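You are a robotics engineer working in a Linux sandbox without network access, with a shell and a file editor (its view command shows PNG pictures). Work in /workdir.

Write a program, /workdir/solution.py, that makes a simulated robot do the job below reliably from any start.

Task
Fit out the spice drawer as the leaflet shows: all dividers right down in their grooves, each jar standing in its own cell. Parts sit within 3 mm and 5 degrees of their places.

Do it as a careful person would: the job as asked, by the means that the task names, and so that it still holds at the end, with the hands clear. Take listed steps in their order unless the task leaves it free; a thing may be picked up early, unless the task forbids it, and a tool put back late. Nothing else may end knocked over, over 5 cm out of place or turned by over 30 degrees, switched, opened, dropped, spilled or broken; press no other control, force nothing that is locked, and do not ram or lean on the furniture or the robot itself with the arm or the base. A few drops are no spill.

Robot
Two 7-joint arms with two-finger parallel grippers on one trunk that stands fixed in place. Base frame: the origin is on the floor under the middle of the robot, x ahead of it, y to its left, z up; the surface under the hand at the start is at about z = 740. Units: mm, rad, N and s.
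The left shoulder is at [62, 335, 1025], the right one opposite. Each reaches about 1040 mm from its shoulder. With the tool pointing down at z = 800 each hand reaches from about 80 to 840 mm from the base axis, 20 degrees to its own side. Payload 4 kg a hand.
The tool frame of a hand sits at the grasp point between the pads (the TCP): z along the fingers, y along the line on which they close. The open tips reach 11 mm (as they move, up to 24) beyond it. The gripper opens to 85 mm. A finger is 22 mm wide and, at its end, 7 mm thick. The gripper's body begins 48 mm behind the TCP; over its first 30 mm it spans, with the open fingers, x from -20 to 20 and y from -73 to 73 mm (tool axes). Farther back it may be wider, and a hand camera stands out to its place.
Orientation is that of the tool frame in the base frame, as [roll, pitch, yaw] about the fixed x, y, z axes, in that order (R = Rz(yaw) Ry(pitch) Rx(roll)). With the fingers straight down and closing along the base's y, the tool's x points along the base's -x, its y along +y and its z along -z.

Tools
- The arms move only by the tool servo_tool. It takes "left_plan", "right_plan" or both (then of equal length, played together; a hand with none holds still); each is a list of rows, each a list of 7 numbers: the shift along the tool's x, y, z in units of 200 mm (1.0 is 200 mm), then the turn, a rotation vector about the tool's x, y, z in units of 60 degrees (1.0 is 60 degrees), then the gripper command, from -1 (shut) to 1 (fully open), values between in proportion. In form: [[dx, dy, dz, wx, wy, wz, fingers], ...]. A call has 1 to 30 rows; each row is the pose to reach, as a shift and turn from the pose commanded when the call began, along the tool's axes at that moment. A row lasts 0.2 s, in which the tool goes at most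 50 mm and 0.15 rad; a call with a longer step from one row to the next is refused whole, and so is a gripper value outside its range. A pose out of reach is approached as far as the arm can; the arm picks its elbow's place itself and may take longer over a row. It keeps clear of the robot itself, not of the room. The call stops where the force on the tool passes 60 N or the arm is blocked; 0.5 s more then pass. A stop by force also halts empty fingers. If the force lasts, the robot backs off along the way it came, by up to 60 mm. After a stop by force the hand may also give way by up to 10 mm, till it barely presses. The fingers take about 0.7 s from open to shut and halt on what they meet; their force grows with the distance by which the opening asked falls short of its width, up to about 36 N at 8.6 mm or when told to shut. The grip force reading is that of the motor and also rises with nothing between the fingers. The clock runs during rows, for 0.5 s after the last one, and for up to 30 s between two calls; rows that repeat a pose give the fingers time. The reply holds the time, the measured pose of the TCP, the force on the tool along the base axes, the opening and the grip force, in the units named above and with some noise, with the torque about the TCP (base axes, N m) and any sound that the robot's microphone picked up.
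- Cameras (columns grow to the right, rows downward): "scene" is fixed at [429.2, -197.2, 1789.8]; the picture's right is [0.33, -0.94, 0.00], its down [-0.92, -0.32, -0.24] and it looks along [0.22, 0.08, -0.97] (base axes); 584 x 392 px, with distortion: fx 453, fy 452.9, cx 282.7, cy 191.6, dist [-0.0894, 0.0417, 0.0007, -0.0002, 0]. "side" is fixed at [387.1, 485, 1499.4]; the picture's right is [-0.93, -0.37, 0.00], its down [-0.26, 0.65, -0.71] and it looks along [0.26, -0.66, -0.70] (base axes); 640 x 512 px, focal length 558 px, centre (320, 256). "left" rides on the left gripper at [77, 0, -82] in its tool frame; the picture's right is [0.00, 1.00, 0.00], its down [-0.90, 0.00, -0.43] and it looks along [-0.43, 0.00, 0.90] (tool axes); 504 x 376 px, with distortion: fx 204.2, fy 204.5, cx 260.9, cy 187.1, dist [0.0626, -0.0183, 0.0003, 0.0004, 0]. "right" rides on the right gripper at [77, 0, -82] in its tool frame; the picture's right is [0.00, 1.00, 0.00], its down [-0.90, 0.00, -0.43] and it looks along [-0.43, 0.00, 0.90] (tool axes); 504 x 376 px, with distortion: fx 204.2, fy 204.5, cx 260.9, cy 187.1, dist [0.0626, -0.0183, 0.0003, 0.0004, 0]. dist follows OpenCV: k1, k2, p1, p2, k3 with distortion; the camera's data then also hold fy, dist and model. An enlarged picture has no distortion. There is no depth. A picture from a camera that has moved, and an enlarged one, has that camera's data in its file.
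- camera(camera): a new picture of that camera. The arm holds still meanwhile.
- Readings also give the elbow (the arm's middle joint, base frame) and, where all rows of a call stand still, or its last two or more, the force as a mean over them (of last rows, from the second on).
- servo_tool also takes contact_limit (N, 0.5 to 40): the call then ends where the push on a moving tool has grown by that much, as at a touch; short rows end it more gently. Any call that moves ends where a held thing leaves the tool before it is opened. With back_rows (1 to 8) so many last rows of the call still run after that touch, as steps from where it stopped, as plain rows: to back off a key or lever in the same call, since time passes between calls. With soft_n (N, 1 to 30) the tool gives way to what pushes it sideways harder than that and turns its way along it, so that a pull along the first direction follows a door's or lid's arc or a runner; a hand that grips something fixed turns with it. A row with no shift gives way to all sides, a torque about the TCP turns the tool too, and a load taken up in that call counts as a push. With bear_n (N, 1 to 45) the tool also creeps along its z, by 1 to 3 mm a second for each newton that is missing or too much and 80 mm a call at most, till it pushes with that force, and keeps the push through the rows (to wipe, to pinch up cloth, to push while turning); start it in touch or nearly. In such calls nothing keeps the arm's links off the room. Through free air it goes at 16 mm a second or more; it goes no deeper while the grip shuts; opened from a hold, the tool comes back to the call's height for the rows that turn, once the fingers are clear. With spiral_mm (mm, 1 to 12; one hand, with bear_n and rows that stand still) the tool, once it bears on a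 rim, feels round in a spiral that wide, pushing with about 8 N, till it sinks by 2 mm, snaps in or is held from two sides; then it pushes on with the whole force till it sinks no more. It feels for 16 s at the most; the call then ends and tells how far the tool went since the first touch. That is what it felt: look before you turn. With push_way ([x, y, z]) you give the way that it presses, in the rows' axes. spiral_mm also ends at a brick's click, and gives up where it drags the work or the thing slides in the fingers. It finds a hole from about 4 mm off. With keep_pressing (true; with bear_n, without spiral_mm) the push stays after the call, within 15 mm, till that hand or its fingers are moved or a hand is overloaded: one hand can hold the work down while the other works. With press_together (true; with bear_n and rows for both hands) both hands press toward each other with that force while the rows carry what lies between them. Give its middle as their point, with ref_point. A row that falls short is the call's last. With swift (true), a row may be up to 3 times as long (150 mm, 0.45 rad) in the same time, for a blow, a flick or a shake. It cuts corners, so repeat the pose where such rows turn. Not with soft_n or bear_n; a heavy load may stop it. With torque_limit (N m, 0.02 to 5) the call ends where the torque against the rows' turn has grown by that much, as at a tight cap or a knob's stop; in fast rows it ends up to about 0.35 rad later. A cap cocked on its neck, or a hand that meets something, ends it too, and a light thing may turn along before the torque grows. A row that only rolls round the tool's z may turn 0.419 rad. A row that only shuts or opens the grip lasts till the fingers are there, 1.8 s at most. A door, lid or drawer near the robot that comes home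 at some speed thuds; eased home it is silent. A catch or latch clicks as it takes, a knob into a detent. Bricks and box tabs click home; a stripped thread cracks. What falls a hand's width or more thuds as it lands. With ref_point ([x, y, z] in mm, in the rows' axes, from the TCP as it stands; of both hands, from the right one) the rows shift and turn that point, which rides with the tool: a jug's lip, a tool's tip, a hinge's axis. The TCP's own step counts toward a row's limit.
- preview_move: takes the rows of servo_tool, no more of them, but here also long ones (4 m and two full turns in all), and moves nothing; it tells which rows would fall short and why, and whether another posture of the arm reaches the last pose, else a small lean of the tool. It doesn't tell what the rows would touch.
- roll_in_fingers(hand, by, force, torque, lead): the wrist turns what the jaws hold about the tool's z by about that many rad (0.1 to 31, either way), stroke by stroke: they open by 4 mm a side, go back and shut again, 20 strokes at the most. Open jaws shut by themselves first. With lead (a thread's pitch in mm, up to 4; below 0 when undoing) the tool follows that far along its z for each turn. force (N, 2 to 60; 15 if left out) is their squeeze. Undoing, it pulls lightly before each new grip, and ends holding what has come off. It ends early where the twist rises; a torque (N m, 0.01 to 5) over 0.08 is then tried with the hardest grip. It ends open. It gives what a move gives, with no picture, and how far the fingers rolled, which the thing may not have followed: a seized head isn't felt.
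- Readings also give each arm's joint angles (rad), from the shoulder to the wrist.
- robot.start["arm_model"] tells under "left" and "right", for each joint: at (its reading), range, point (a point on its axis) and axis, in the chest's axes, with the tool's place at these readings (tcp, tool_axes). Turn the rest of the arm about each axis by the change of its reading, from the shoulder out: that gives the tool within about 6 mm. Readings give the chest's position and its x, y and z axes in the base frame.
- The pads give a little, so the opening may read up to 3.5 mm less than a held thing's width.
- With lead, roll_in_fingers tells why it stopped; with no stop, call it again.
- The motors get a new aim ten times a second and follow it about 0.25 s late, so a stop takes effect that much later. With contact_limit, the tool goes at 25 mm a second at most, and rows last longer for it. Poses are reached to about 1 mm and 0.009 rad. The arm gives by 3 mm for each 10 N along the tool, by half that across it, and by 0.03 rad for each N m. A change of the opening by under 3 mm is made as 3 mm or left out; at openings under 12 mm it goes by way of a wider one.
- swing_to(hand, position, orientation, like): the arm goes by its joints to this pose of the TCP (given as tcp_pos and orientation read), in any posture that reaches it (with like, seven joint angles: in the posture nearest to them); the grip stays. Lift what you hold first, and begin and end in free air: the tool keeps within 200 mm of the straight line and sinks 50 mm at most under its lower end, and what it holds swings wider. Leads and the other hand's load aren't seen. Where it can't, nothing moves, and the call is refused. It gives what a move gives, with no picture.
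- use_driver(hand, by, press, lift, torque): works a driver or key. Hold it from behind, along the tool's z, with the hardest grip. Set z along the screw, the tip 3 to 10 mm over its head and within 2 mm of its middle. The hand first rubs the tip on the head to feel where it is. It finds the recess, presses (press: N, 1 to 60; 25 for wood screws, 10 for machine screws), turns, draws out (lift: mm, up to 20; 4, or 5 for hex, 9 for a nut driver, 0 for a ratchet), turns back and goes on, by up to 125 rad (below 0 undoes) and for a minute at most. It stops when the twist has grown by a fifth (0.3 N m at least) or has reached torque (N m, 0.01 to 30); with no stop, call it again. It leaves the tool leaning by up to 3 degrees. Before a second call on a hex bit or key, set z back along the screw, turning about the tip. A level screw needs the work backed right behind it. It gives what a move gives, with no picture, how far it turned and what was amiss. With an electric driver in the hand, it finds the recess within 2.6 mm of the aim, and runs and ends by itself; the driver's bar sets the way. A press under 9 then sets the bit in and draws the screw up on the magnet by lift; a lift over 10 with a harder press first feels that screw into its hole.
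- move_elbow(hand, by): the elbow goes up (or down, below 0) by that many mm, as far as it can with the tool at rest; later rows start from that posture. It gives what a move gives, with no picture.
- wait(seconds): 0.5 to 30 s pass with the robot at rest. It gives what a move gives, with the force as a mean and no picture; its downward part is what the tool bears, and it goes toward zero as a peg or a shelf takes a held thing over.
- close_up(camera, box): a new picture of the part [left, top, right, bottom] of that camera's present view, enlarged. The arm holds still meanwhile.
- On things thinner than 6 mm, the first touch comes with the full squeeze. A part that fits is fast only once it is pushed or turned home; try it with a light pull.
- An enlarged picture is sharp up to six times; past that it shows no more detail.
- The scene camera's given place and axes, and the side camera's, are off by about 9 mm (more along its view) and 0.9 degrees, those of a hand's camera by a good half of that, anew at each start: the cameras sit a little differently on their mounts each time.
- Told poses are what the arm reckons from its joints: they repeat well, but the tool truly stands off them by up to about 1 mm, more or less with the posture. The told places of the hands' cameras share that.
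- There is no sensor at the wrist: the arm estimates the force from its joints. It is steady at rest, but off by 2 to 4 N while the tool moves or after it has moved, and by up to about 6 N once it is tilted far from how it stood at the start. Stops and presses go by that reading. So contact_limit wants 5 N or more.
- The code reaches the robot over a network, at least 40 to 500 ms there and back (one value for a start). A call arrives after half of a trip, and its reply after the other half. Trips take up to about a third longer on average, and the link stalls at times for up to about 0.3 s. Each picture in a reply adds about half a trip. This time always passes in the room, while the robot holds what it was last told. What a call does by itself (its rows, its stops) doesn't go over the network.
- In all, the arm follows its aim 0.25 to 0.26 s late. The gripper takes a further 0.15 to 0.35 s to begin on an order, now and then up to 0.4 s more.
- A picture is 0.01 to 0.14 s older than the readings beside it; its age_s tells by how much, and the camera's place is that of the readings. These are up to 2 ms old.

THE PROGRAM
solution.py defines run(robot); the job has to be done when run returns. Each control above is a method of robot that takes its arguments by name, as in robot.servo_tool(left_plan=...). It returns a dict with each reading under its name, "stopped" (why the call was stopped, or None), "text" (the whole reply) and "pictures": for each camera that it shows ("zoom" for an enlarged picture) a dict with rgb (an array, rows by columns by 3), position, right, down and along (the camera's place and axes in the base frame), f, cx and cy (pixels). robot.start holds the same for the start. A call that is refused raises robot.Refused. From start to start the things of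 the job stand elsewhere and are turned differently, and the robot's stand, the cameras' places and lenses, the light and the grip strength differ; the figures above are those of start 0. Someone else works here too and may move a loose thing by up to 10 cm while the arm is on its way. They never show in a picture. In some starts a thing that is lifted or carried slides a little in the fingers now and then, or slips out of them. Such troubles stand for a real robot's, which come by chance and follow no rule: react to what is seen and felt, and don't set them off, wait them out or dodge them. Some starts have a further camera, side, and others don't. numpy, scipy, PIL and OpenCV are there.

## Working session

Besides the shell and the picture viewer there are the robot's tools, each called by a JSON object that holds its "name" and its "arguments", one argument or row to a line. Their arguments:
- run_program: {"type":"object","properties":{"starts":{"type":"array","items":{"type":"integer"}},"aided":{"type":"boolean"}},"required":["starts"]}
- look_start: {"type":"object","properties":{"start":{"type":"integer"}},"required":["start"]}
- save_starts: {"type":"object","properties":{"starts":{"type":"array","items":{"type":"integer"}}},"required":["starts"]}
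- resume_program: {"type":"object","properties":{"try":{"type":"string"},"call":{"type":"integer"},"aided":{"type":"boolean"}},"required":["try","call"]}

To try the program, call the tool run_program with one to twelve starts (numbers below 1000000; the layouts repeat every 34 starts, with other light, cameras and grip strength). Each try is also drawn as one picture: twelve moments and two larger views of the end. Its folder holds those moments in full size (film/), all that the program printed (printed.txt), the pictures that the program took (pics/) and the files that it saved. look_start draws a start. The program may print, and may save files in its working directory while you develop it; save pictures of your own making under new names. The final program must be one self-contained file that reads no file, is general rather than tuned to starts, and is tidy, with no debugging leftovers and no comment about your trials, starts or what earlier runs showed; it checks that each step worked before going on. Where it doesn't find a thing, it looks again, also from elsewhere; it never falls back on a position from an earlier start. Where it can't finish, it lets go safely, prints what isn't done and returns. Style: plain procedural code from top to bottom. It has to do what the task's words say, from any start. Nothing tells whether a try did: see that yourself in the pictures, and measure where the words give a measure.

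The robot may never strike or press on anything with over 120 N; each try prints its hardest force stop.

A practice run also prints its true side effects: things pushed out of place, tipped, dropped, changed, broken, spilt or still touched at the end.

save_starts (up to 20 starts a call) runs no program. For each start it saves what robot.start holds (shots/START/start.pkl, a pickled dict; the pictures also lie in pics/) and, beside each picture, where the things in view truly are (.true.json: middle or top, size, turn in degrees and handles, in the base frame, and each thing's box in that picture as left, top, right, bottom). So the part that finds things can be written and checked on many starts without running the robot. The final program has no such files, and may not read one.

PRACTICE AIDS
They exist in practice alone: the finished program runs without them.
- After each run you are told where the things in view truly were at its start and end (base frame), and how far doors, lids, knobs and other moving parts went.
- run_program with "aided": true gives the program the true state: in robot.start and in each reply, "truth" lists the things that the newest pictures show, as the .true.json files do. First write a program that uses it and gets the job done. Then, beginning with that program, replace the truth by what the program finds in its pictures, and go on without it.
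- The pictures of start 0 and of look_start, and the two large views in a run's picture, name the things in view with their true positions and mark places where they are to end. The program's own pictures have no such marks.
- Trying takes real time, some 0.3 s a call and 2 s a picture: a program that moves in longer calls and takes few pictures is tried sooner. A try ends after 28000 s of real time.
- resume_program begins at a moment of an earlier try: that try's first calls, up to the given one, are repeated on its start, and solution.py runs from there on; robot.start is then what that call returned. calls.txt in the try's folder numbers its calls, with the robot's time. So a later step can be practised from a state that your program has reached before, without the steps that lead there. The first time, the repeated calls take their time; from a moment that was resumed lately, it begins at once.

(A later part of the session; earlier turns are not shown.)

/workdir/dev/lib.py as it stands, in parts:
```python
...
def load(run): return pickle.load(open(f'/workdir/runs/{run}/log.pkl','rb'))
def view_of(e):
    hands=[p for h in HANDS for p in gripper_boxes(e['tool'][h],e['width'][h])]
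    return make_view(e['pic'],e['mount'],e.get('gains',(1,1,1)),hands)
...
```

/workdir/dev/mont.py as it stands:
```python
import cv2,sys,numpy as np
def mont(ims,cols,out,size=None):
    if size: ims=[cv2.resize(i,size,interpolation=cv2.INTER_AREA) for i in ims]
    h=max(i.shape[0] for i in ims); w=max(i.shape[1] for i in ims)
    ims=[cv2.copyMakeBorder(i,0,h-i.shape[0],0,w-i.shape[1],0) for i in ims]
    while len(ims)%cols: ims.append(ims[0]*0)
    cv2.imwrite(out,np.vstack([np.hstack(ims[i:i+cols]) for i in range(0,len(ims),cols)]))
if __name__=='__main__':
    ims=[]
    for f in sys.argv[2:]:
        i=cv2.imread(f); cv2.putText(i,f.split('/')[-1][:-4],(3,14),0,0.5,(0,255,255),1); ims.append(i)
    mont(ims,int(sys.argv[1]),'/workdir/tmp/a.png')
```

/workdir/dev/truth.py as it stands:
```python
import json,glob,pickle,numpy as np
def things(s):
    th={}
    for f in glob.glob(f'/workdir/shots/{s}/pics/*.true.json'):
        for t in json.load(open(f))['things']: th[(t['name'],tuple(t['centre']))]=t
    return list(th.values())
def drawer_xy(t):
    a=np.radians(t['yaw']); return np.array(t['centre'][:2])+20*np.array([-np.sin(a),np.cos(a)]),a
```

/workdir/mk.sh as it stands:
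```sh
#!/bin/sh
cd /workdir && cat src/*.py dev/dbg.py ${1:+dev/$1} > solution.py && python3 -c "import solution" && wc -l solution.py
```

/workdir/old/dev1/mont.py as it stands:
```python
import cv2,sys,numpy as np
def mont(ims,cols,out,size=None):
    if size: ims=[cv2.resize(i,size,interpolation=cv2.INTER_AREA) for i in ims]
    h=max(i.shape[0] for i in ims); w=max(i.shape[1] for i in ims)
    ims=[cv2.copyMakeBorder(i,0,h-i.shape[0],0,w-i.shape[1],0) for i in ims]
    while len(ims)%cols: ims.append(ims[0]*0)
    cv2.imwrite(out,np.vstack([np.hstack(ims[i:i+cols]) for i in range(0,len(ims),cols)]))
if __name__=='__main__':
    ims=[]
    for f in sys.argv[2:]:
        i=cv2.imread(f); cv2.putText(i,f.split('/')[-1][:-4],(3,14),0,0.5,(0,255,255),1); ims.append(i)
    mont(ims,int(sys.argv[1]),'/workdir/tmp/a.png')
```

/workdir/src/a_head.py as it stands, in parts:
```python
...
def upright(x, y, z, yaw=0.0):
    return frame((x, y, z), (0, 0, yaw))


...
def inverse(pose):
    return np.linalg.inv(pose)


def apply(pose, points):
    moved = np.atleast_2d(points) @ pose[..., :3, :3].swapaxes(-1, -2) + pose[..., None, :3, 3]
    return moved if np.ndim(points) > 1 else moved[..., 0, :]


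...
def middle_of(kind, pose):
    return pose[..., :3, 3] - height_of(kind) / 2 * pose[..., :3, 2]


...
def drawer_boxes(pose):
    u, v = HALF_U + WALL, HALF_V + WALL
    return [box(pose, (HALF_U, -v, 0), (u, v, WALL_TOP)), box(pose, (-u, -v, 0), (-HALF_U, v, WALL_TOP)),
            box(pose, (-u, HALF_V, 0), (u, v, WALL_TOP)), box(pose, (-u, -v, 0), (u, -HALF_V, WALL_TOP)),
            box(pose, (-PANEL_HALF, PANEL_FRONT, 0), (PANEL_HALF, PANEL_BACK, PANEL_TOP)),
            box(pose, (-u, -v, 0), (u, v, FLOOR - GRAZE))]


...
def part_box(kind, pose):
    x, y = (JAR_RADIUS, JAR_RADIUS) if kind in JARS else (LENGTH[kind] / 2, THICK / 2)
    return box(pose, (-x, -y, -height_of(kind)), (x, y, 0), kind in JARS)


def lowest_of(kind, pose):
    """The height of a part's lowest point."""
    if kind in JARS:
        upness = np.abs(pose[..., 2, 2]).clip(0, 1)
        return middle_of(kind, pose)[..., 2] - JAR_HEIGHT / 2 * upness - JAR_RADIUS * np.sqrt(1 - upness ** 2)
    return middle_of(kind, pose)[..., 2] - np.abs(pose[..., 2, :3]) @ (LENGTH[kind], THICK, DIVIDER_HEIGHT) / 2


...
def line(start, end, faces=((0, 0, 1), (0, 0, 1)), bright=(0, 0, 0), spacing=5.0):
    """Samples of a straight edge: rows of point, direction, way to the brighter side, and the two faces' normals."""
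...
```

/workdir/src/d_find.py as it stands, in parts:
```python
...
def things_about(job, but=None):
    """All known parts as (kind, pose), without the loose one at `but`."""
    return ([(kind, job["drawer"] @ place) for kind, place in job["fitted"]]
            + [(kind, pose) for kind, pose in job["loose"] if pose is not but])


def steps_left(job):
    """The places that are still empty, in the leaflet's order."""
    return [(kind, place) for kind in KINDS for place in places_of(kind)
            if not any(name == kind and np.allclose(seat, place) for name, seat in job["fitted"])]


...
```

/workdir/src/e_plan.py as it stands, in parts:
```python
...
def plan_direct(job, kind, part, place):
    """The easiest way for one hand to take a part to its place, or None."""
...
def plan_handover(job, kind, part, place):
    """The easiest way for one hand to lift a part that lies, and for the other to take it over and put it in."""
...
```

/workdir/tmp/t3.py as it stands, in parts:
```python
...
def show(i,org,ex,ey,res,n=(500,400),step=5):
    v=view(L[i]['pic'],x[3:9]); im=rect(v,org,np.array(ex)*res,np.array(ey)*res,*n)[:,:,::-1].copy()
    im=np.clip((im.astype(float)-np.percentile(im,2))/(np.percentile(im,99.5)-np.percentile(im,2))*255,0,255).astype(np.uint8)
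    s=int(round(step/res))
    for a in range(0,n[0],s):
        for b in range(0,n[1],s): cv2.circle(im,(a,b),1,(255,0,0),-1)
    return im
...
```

```bash
cd /workdir && cat dev/dbg.py dev/plain.py dev/inj.py dev/t_states.py dev/ed.py; cat sh.sh; ls dev old
```

```text
import pickle
LOG, SEEN = [], {}
def dbg(*a):
    print(*[np.round(x, 2).tolist() if isinstance(x, (np.ndarray, float, np.floating)) else x for x in a])
def six(p):
    return np.r_[p[:3, 3], np.degrees(turn_of(p))]
def dbg_move(job, hand, poses, options):
    r = job["now"]; p = told_pose(job, hand); e = inverse(poses[-1]) @ p
    extra = {k: v for k, v in r.items() if k not in job["robot"].start and "joints allow" not in k and "mean force" not in k and "stopped" not in k and k not in ("pictures", "truth")}
    dbg("   mv", hand[0], r["time"], np.round(p[:3, 3], 1), "hlc", np.round(np.degrees(angles_of(p))).astype(int), "err", np.round(p[:3, 3] - poses[-1][:3, 3], 1), np.round(turn_of(e) * 1000).astype(int), "F", r[hand + "_contact_force"], "w", r[hand + "_gripper_width"], "q", np.round(r[hand + "_joint angles"], 1), options.get("contact_limit", ""), (r["stopped"] or "")[:70], str(extra or "")[:200])
    if "truth" in r: job["truth"] = r["truth"]; dbg_track(job)
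def dbg_pic(job, camera, picture, reply):
    if "truth" in reply: job["truth"] = reply["truth"]; dbg_track(job)
    LOG.append(dict(camera=camera, pic=picture, time=job["now"]["time"], tag=job.get("tag"), truth=reply.get("truth"), mount=job["mount"].get(camera), gains=job["gains"][camera], tool={h: told_pose(job, h) for h in HANDS}, width={h: width_of(job, h) for h in HANDS}, drawer=job.get("drawer"), fitted=list(job["fitted"]), loose=list(job["loose"]), held=job.get("held"), holder=job.get("holder")))
    print("   pic", len(LOG) - 1, camera, job.get("tag"))
def dbg_final(ts):
    d = [t for t in ts if t["name"] == "spice drawer"]
    if not d: return print("FINAL no drawer")
    D = upright(*d[0]["centre"][:2], MAT_Z, np.radians(d[0]["yaw"])) @ frame((0, 20, 0))
    parts = [(t["name"].split()[0], np.array(t["centre"], float), t) for t in ts if t["name"].split()[0] in KINDS]
    def offs(D):
        return [min((apply(inverse(D), c) - middle_of(k, p) for p in places_of(k)), key=np.linalg.norm) for k, c, t in parts]
    def f(x):
        o = offs(D @ upright(x[0], x[1], 0, x[2] / 100))
        return [v[1] if k == "long" else v[0] for v, (k, c, t) in zip(o, parts) if k in LENGTH and np.linalg.norm(v) < 6] + list(x * (1, 1, 0.7))
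    x = least_squares(f, np.zeros(3)).x
    o = offs(D @ upright(x[0], x[1], 0, x[2] / 100))
    worst = max(np.linalg.norm(v) for v in o)
    print("FINAL", "OK" if len(o) == 11 and worst < 3 and max(t["tilt"] for k, c, t in parts) < 4 else "BAD", len(o), " ".join(f"{k[0]}{np.linalg.norm(v):.1f}" + (f"({v[0]:.1f},{v[1]:.1f})" if k in JARS else "") + (f"/t{t['tilt']}" if t["tilt"] else "") for v, (k, c, t) in zip(o, parts)))
def dbg_dump(job):
    if job.get("truth"): dbg_final(job["robot"].camera(camera="scene")["truth"])
    pickle.dump(LOG, open("log.pkl", "wb")); print("END", job["now"]["time"]); print(" " * 3000)
def dbg_start(job):
    job["truth"] = job["robot"].start.get("truth"); job["dice"] = np.random.default_rng(int(abs(job["now"]["left_tcp_pos"][0]) * 10) + SALT)
def dbg_trouble(job):
    print("TROUBLE", job["now"]["time"], job.get("tag")); pickle.dump(LOG, open("log.pkl", "wb"))
INJECT, SALT = {}, 0
def dbg_inject(job, hand, kind, above):
    key = "jar" if kind in JARS else kind
    n = job.setdefault("count", {}); step = (key, len(job["fitted"])); n[step] = n.get(step, 0) + 1
    if n[step] == 1 and job["dice"].random() < INJECT.get(key, 0):
        poses = [job["aim"][hand]]
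        for target in way_to(job, hand, above, low_road(job, hand)):
            start = poses[-1]; distance, angle = gap_between(start, target)
            turn, count = turn_of(inverse(start) @ target), int(max(distance / 35, angle / 0.12)) + 1
            for share in np.arange(1, count + 1) / count:
                poses.append(frame(share * (target[:3, 3] - start[:3, 3])) @ start @ frame(turn=share * turn))
        k = int(job["dice"].random() ** 1.5 * min(len(poses) - 1, 26)); poses = (poses[1:] + [poses[-1]] * 4)[:k + 4]; rows = []
        for i, pose in enumerate(poses):
            st = inverse(job["aim"][hand]) @ pose
            rows.append([float(v) for v in (*st[:3, 3] / 200, *turn_of(st) / (np.pi / 3), 2 * (job["jaws"][hand] if i < k else width_in(*job["held"]) + 5) / OPEN - 1)])
        job["now"] = job["robot"].servo_tool(**{hand + "_plan": rows}); job["aim"][hand] = told_pose(job, hand)
        set_jaws(job, hand, job["jaws"][hand])
        print("INJECTED", kind, k, "at", np.round(poses[k][:3, 3])); raise Setback("injected drop")
def true_near(job, kind, c):
    ts = [t for t in job.get("truth") or [] if t["name"].startswith(kind)]
    return min(ts, key=lambda t: np.linalg.norm(t["centre"] - c), default=None)
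def true_err(job, kind, pose):
    t = true_near(job, kind, middle_of(kind, pose))
    if t is None: return ""
    return "true " + str(np.round((t["centre"] - middle_of(kind, pose)) @ pose[:3, :3], 1).tolist()) + f" tilt {t['tilt']}"
def dbg_drawer(job, pose, share):
    if pose is None: return dbg("  drawer none")
    t = [t for t in job.get("truth") or [] if t["name"] == "spice drawer"]
    err = six(inverse(upright(*t[0]["centre"][:2], MAT_Z, np.radians(t[0]["yaw"])) @ frame((0, 20, 0))) @ pose) if t else ""
    dbg("  drawer", share, "vs last", np.round(six(inverse(job["drawer"]) @ pose), 1) if job["drawer"] is not None else "", "vs true", np.round(err, 1) if t else "")
def dbg_part(job, what, kind, pose, share):
    dbg(" ", what, kind, np.round(six(pose), 1), share, true_err(job, kind, pose))
def dbg_held(job, hand, kind, was, pose, kept, moved):
    dbg("  held", kind, "change", np.round(six(inverse(was) @ pose), 1), kept, moved, true_err(job, kind, pose))
def dbg_plan(job, plan):
    g = plan["grip"]
    dbg("==", plan["kind"], plan["hand"], "cost", plan["cost"], "tips", np.round(apply(g, (0, 0, tip_depth(width_in(plan["kind"], g))))), "hlc", np.round(np.degrees(angles_of(plan["part"] @ g))), *(["MEET", *[np.round(np.r_[(plan["meeting"] @ x)[:3, 3], np.degrees(angles_of(plan["meeting"] @ x))]) for x in (g, plan["second"])]] if "meeting" in plan else []))
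def dbg_seated(job, kind, place):
    dbg("SEATED", kind, job["now"]["time"], true_err(job, kind, job["drawer"] @ place))
def dbg_track(job):
    held = job.get("held")
    for t in job["truth"]:
        c = np.array(t["centre"], float)
        if held and t["name"].startswith(held[0]):
            want = told_pose(job, job["holder"]) @ held[1] @ frame((0, 0, -height_of(held[0]) / 2))
            if np.linalg.norm(want[:3, 3] - c) < 30:
                d = apply(inverse(want), c); tilt = np.degrees(np.arccos(min(1, want[2, 2])))
                if np.linalg.norm(d) > 3.5 or abs(t["tilt"] - tilt) > 2: dbg("   !INHAND", t["name"], np.round(d, 1), "tilt", t["tilt"])
                SEEN.setdefault(t["name"], []).append(c)
                continue
        old = SEEN.setdefault(t["name"], [])
        if not any(np.linalg.norm(o - c) < 3.5 for o in old):
            if old and (("divider" not in t["name"]) or len(old) >= (3 if "long" in t["name"] else 4)): dbg("   !CHANGED", t["name"], t["centre"], "yaw", t["yaw"], "tilt", t["tilt"], t["foot_top_z"], "from", min(old, key=lambda o: np.linalg.norm(o - c)))
            old.append(c)


INJECT = {"long": 0.7, "short": 0.6}
SALT = 1
MAX_SETBACKS = 4
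# collects true states (fitted poses) from the sets -> tmp/states.pkl
__name__='x'
exec(open('/workdir/dev/t_cand.py').read())
states={}
for f in sorted(os.listdir('/workdir/tmp/cands')):
    S=pickle.load(open('/workdir/tmp/sets/'+f,'rb')); job,vs=job_of(S); C=pickle.load(open('/workdir/tmp/cands/'+f,'rb'))
    n=len(job['loose'])
    for kind,fits in C.items():
        note_parts(job,[(kind,p,vs) for p,m in fits[:40] if m>0.5],0.78)
    new=job['loose'][n:]
    if new:
        key=(f[:11],tuple(np.round(middle_of(*new[0])/20)))
        if key not in states or len(new)>states[key][2]: states[key]=(f[:-4],{k:v for k,v in job.items()},len(new))
pickle.dump(list(states.values()),open('/workdir/tmp/states.pkl','wb'))
def sub(p,a,b):
    p='/workdir/'+p; s=open(p).read(); assert a in s,(p,a); open(p,'w').write(s.replace(a,b))
def between(p,a,b,new):
    p='/workdir/'+p; s=open(p).read(); i=s.index(a); j=s.index(b,i) if b else len(s); open(p,'w').write(s[:i]+new+s[j:])
#!/bin/sh
grep -v "^ *$" /workdir/runs/$1/printed.txt | grep -vE "^   (pic|mv)" | sed 's/, /,/g' | cut -c1-${2:-150}
dev:
aided1.py
base0.py
dbg.py
ed.py
inj.py
lastpics.py
lib.py
logv.py
mont.py
plain.py
probe.py
run2.py
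run3.py
score.py
t1.py
t2.py
t3.py
t_69.py
t_cand.py
t_cast.py
t_cast2.py
t_cast3.py
t_cast4.py
t_cast5.py
t_clear.py
t_col.py
t_col2.py
t_col3.py
t_drawer.py
t_fall.py
t_feat.py
t_feat2.py
t_hand.py
t_jar.py
t_jar2.py
t_m.py
t_plan.py
t_set.py
t_states.py
t_survey.py
t_wb.py
t_why.py
truth.py
v0.py

old:
d_move.py
dev1
src1
src_021
src_v2
```

```bash
cd /workdir && cp -r src old/src_025 && cat > dev/t_plans.py <<'EOF'
import sys,time
exec(open('/workdir/dev/lib.py').read())
S=pickle.load(open('/workdir/tmp/states.pkl','rb'))
for name,job,n in S:
    job={**job,'failed':[]}
    for kind,pose in job['loose'][-n:]:
        loc=inverse(job['drawer'])@pose
        t=time.time()
        place=[p for k,p in steps_left(job) if k==kind][0]
        d=plan_direct(job,kind,pose,place); h=None if d else plan_handover(job,kind,pose,place)
        pl=d or h
        print(name,kind,'mid',np.round(middle_of(kind,loc)),'tilt',round(np.degrees(np.arccos(pose[2,2]))),'slope',round(np.degrees(np.arcsin(pose[2,0]))),'low',round(lowest_of(kind,pose)-job['drawer'][2,3],1),'->',('direct' if d else 'hand' if h else 'NONE'),round(pl['cost']) if pl else '',round(time.time()-t,1))
EOF
cat dev/lib.py | head -30; ./mk.sh plain.py; OMP_NUM_THREADS=1 python3 dev/t_plans.py
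```

```text
import sys,pickle,time,glob,json
sys.path.insert(0,'/workdir/dev')
src=''.join(open(f).read() for f in sorted(glob.glob('/workdir/src/*.py')))
exec(compile(src,'SRC','exec')); exec(open('/workdir/dev/dbg.py').read())
from mont import mont
from truth import things
np.set_printoptions(precision=2,suppress=True,linewidth=200)
def tdrawer(ts):
    t=[t for t in ts if t['name']=='spice drawer'][0]
    return upright(*t['centre'][:2],MAT_Z,np.radians(t['yaw']))@frame((0,20,0))
def draw(view,items,scale=2):
    im=cv2.resize(np.clip(view['image'],0,255).astype(np.uint8)[:,:,::-1],None,fx=scale,fy=scale,interpolation=cv2.INTER_CUBIC).copy()
    for model,pose,col in items:
        spin,seen=facing(view,model,pose[None]); p=apply(pose@spin[0],model['edges'][seen[0],0])
        p=p[in_sight(view,p,[(pose@a,b,c,d) for a,b,c,d in model['boxes']])]
        for x,y in (project(view,p)+0.5)*scale-0.5: cv2.circle(im,(int(round(x)),int(round(y))),1 if scale>1 else 0,col,-1)
    return im
def load(run): return pickle.load(open(f'/workdir/runs/{run}/log.pkl','rb'))
def view_of(e):
    hands=[p for h in HANDS for p in gripper_boxes(e['tool'][h],e['width'][h])]
    return make_view(e['pic'],e['mount'],e.get('gains',(1,1,1)),hands)
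def tparts(ts):
    return [(t['name'].split()[0],upright(*t['centre'][:2],t['centre'][2]+height_of(t['name'].split()[0])/2,np.radians(t['yaw']))) for t in ts if t['name'].split()[0] in KINDS and t['tilt']<2]
def crop(view,im,pt,r,scale):
    x,y=((project(view,pt)+0.5)*scale).astype(int); im=np.pad(im,((r,r),(r,r),(0,0))); x=np.clip(x,0,im.shape[1]-2*r); y=np.clip(y,0,im.shape[0]-2*r)
    return im[y:y+2*r,x:x+2*r]
1788 solution.py
014_start37_38 long mid [-13. -27.  50.] tilt 91 slope 14 low 13.2 -> hand 122 6.5
015_start30_68 short mid [-28.   3.  74.] tilt 90 slope 2 low 66.5 -> hand 133 3.6
015_start31_100 mustard mid [-263.  -12.   23.] tilt 91 slope -89 low 0.8 -> hand 122 2.9
015_start39_36 long mid [-21. -29.  51.] tilt 96 slope -14 low 12.6 -> hand 125 8.3
016_start31_29 long mid [-20.  52.  50.] tilt 92 slope 14 low 13.1 -> hand 150 4.9
016_start37_113 parsley mid [  19. -358.   21.] tilt 88 slope -88 low -2.8 -> hand 120 3.4
018_start15_31 long mid [-11.  58.  73.] tilt 15 slope 15 low 12.1 -> direct 31 0.0
018_start33_126 chili mid [-286. -240.    6.] tilt 89 slope -88 low -16.3 -> hand 151 2.9
021_start49_138 pepper mid [65. 20. 93.] tilt 89 slope -83 low 70.0 -> hand 151 4.7
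024_start69_34 long mid [-262.   23.   26.] tilt 58 slope 0 low 8.1 -> NONE  2.1
024_start69_34 long mid [-289.   23.   26.] tilt 10 slope 0 low -2.4 -> direct 141 0.7
025_start58_165 short mid [206. -18.  18.] tilt 90 slope 0 low 14.5 -> NONE  0.9
025_start58_46 long mid [-124.   25.   79.] tilt 89 slope 0 low 75.4 -> hand 162 4.7
025_start58_76 long mid [ -9. -53.  74.] tilt 15 slope -15 low 12.2 -> direct 27 0.0
025_start59_121 short mid [-79. 188.  23.] tilt 46 slope 0 low 0.8 -> NONE  1.8
025_start59_55 long mid [-20. -11.  51.] tilt 90 slope 15 low 13.7 -> hand 117 6.6
025_start60_24 long mid [-121.   93.   79.] tilt 91 slope 0 low 75.3 -> hand 170 18.1
025_start60_51 long mid [ 9. 54. 72.] tilt 14 slope -14 low 12.6 -> direct 43 0.1
025_start61_116 long mid [-182.  -28.   16.] tilt 110 slope -1 low 2.1 -> NONE  2.1
025_start61_22 long mid [-177.   25.   73.] tilt 99 slope 6 low 52.0 -> hand 169 5.1
025_start61_66 long mid [-169.   20.   70.] tilt 107 slope 3 low 51.1 -> hand 188 9.7
025_start61_93 long mid [-9. 20. 49.] tilt 90 slope -14 low 13.3 -> hand 176 5.6
025_start63_52 long mid [-160.   32.   27.] tilt 20 slope 0 low -0.5 -> NONE  2.2
025_start63_52 long mid [-257.   33.   25.] tilt 40 slope 0 low 1.4 -> NONE  2.4
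025_start64_189 short mid [184. -13.  16.] tilt 66 slope 0 low 1.0 -> NONE  1.2
025_start64_80 short mid [184. -14.  24.] tilt 37 slope 0 low -0.3 -> NONE  1.6
025_start64_80 short mid [204. -25.  29.] tilt 9 slope 0 low 0.7 -> direct 133 0.4
025_start65_22 long mid [-221.  -24.   26.] tilt 59 slope 0 low 8.7 -> NONE  1.8
025_start65_89 long mid [-226.  -24.   16.] tilt 89 slope 0 low 13.0 -> hand 160 7.2
```

```bash
cd /workdir && cat > dev/t_xsec.py <<'EOF'
import sys,time
exec(open('/workdir/dev/lib.py').read())
S=pickle.load(open('/workdir/tmp/states.pkl','rb'))
names=sys.argv[1:]
ims=[]
def corners(b):
    p,lo,hi,r=b
    return apply(p,np.array(list(product(*zip(lo,hi)))))
for name,job,n in S:
    if name not in names: continue
    kind,pose=job['loose'][-n]
    ax=pose[:3,0]*(1,1,0); ax/=np.linalg.norm(ax); F=upright(*middle_of(kind,pose)[:2],job['drawer'][2,3],np.arctan2(ax[1],ax[0]))
    im=np.full((420,420,3),255,np.uint8)
    bs=[(b,(150,150,150)) for b in drawer_boxes(job['drawer'])]+[(part_box(*t),(0,130,0)) for t in things_about(job)[:-n]]+[(part_box(*t),(0,0,255)) for t in job['loose'][-n:]]
    for b,c in bs:
        q=apply(inverse(F),corners(b))
        h=cv2.convexHull(np.c_[210+q[:,1]*1.6,150-q[:,2]*1.6].astype(np.int32)); 
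        sub=im[:170]; cv2.polylines(sub,[h],True,c,1)
        h=cv2.convexHull(np.c_[210+q[:,1]*0.7,125-q[:,0]*0.7].astype(np.int32)); sub=im[170:]; cv2.polylines(sub,[h],True,c,1)
    cv2.line(im,(0,150),(420,150),(0,0,0)); cv2.putText(im,name,(3,12),0,0.45,(0,0,0)); cv2.rectangle(im,(0,0),(419,419),(0,0,0))
    ims.append(im)
while len(ims)%4: ims.append(np.full((420,420,3),255,np.uint8))
cv2.imwrite('/workdir/tmp/xsec.png',np.vstack([np.hstack(ims[i:i+4]) for i in range(0,len(ims),4)]))
EOF
OMP_NUM_THREADS=1 python3 dev/t_xsec.py 024_start69_34 025_start58_165 025_start59_121 025_start61_116 025_start63_52 025_start64_189 025_start64_80 025_start65_22
```

```text
(no output)
```

View /workdir/tmp/xsec.png

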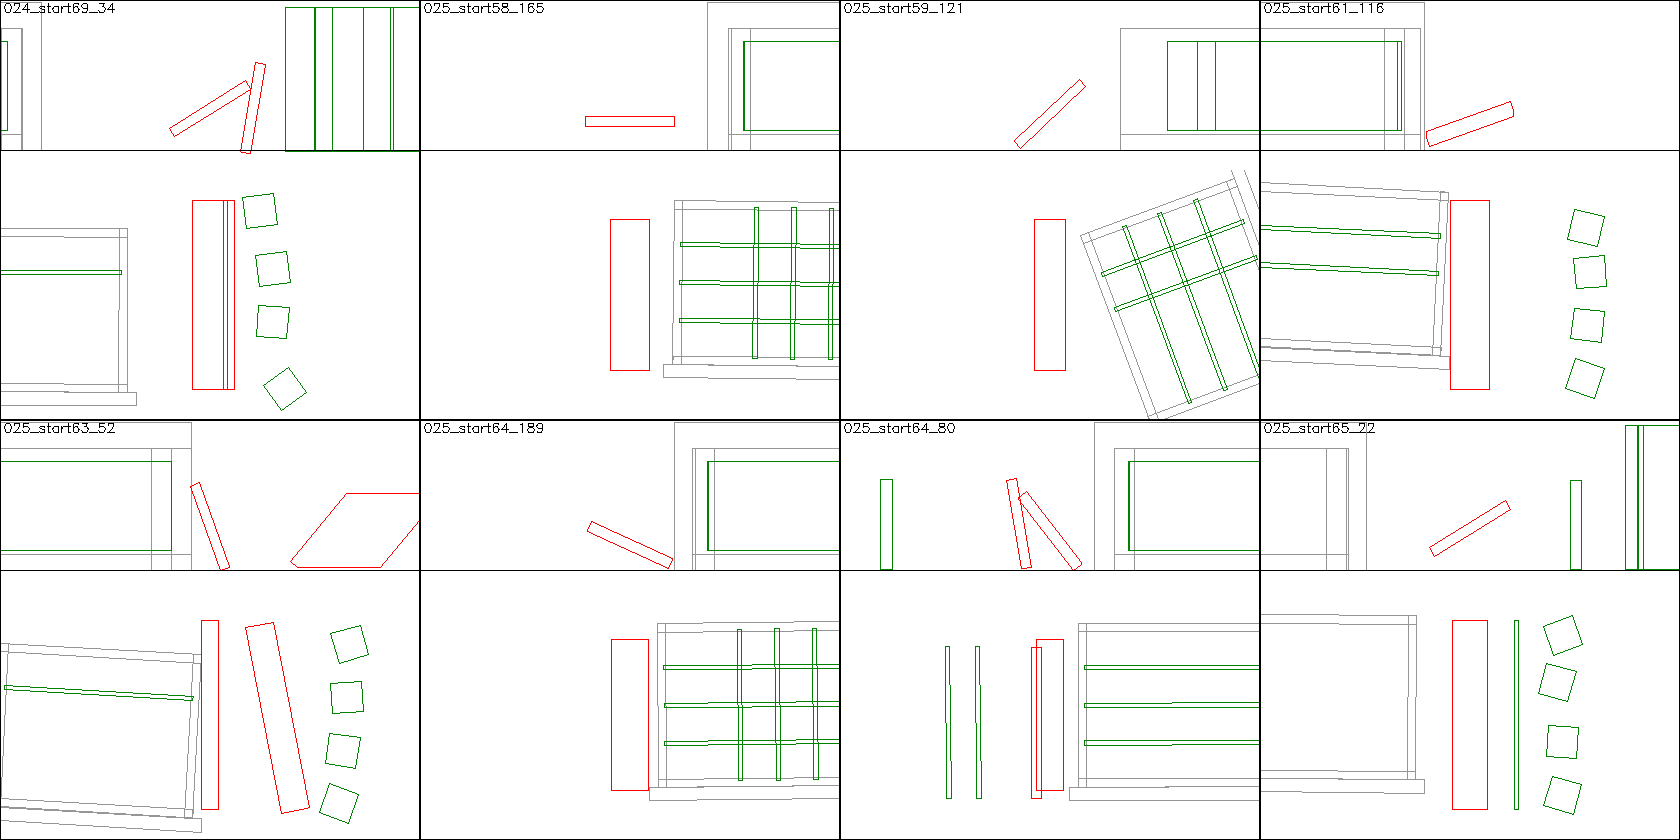

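```bash
cd /workdir && cat > dev/t_show.py <<'EOF'
import sys
exec(open('/workdir/dev/lib.py').read())
ims=[]
for a in sys.argv[1:]:
    run,i=a.rsplit('_',1); L=load(run); v=view_of(L[int(i)]); ims.append(cv2.resize(np.clip(v['image'],0,255).astype(np.uint8)[:,:,::-1],(756,564),interpolation=cv2.INTER_CUBIC)); del L
while len(ims)%2: ims.append(0*ims[0])
cv2.imwrite('/workdir/tmp/show.png',np.vstack([np.hstack(ims[i:i+2]) for i in range(0,len(ims),2)]))
EOF
python3 dev/t_show.py 025_start64_189 025_start65_22 025_start59_121 025_start61_116; ls runs | tail -20; du -sh runs; df -h . | tail -1
```

```text
021_start46
021_start47
021_start48
021_start49
024_start50
024_start51
024_start52
024_start54
024_start55
024_start57
024_start62
024_start69
025_start58
025_start59
025_start60
025_start61
025_start63
025_start64
025_start65
025_start66
7.9G	runs
/dev/vda        252G  9.8G   72G  13% /
```

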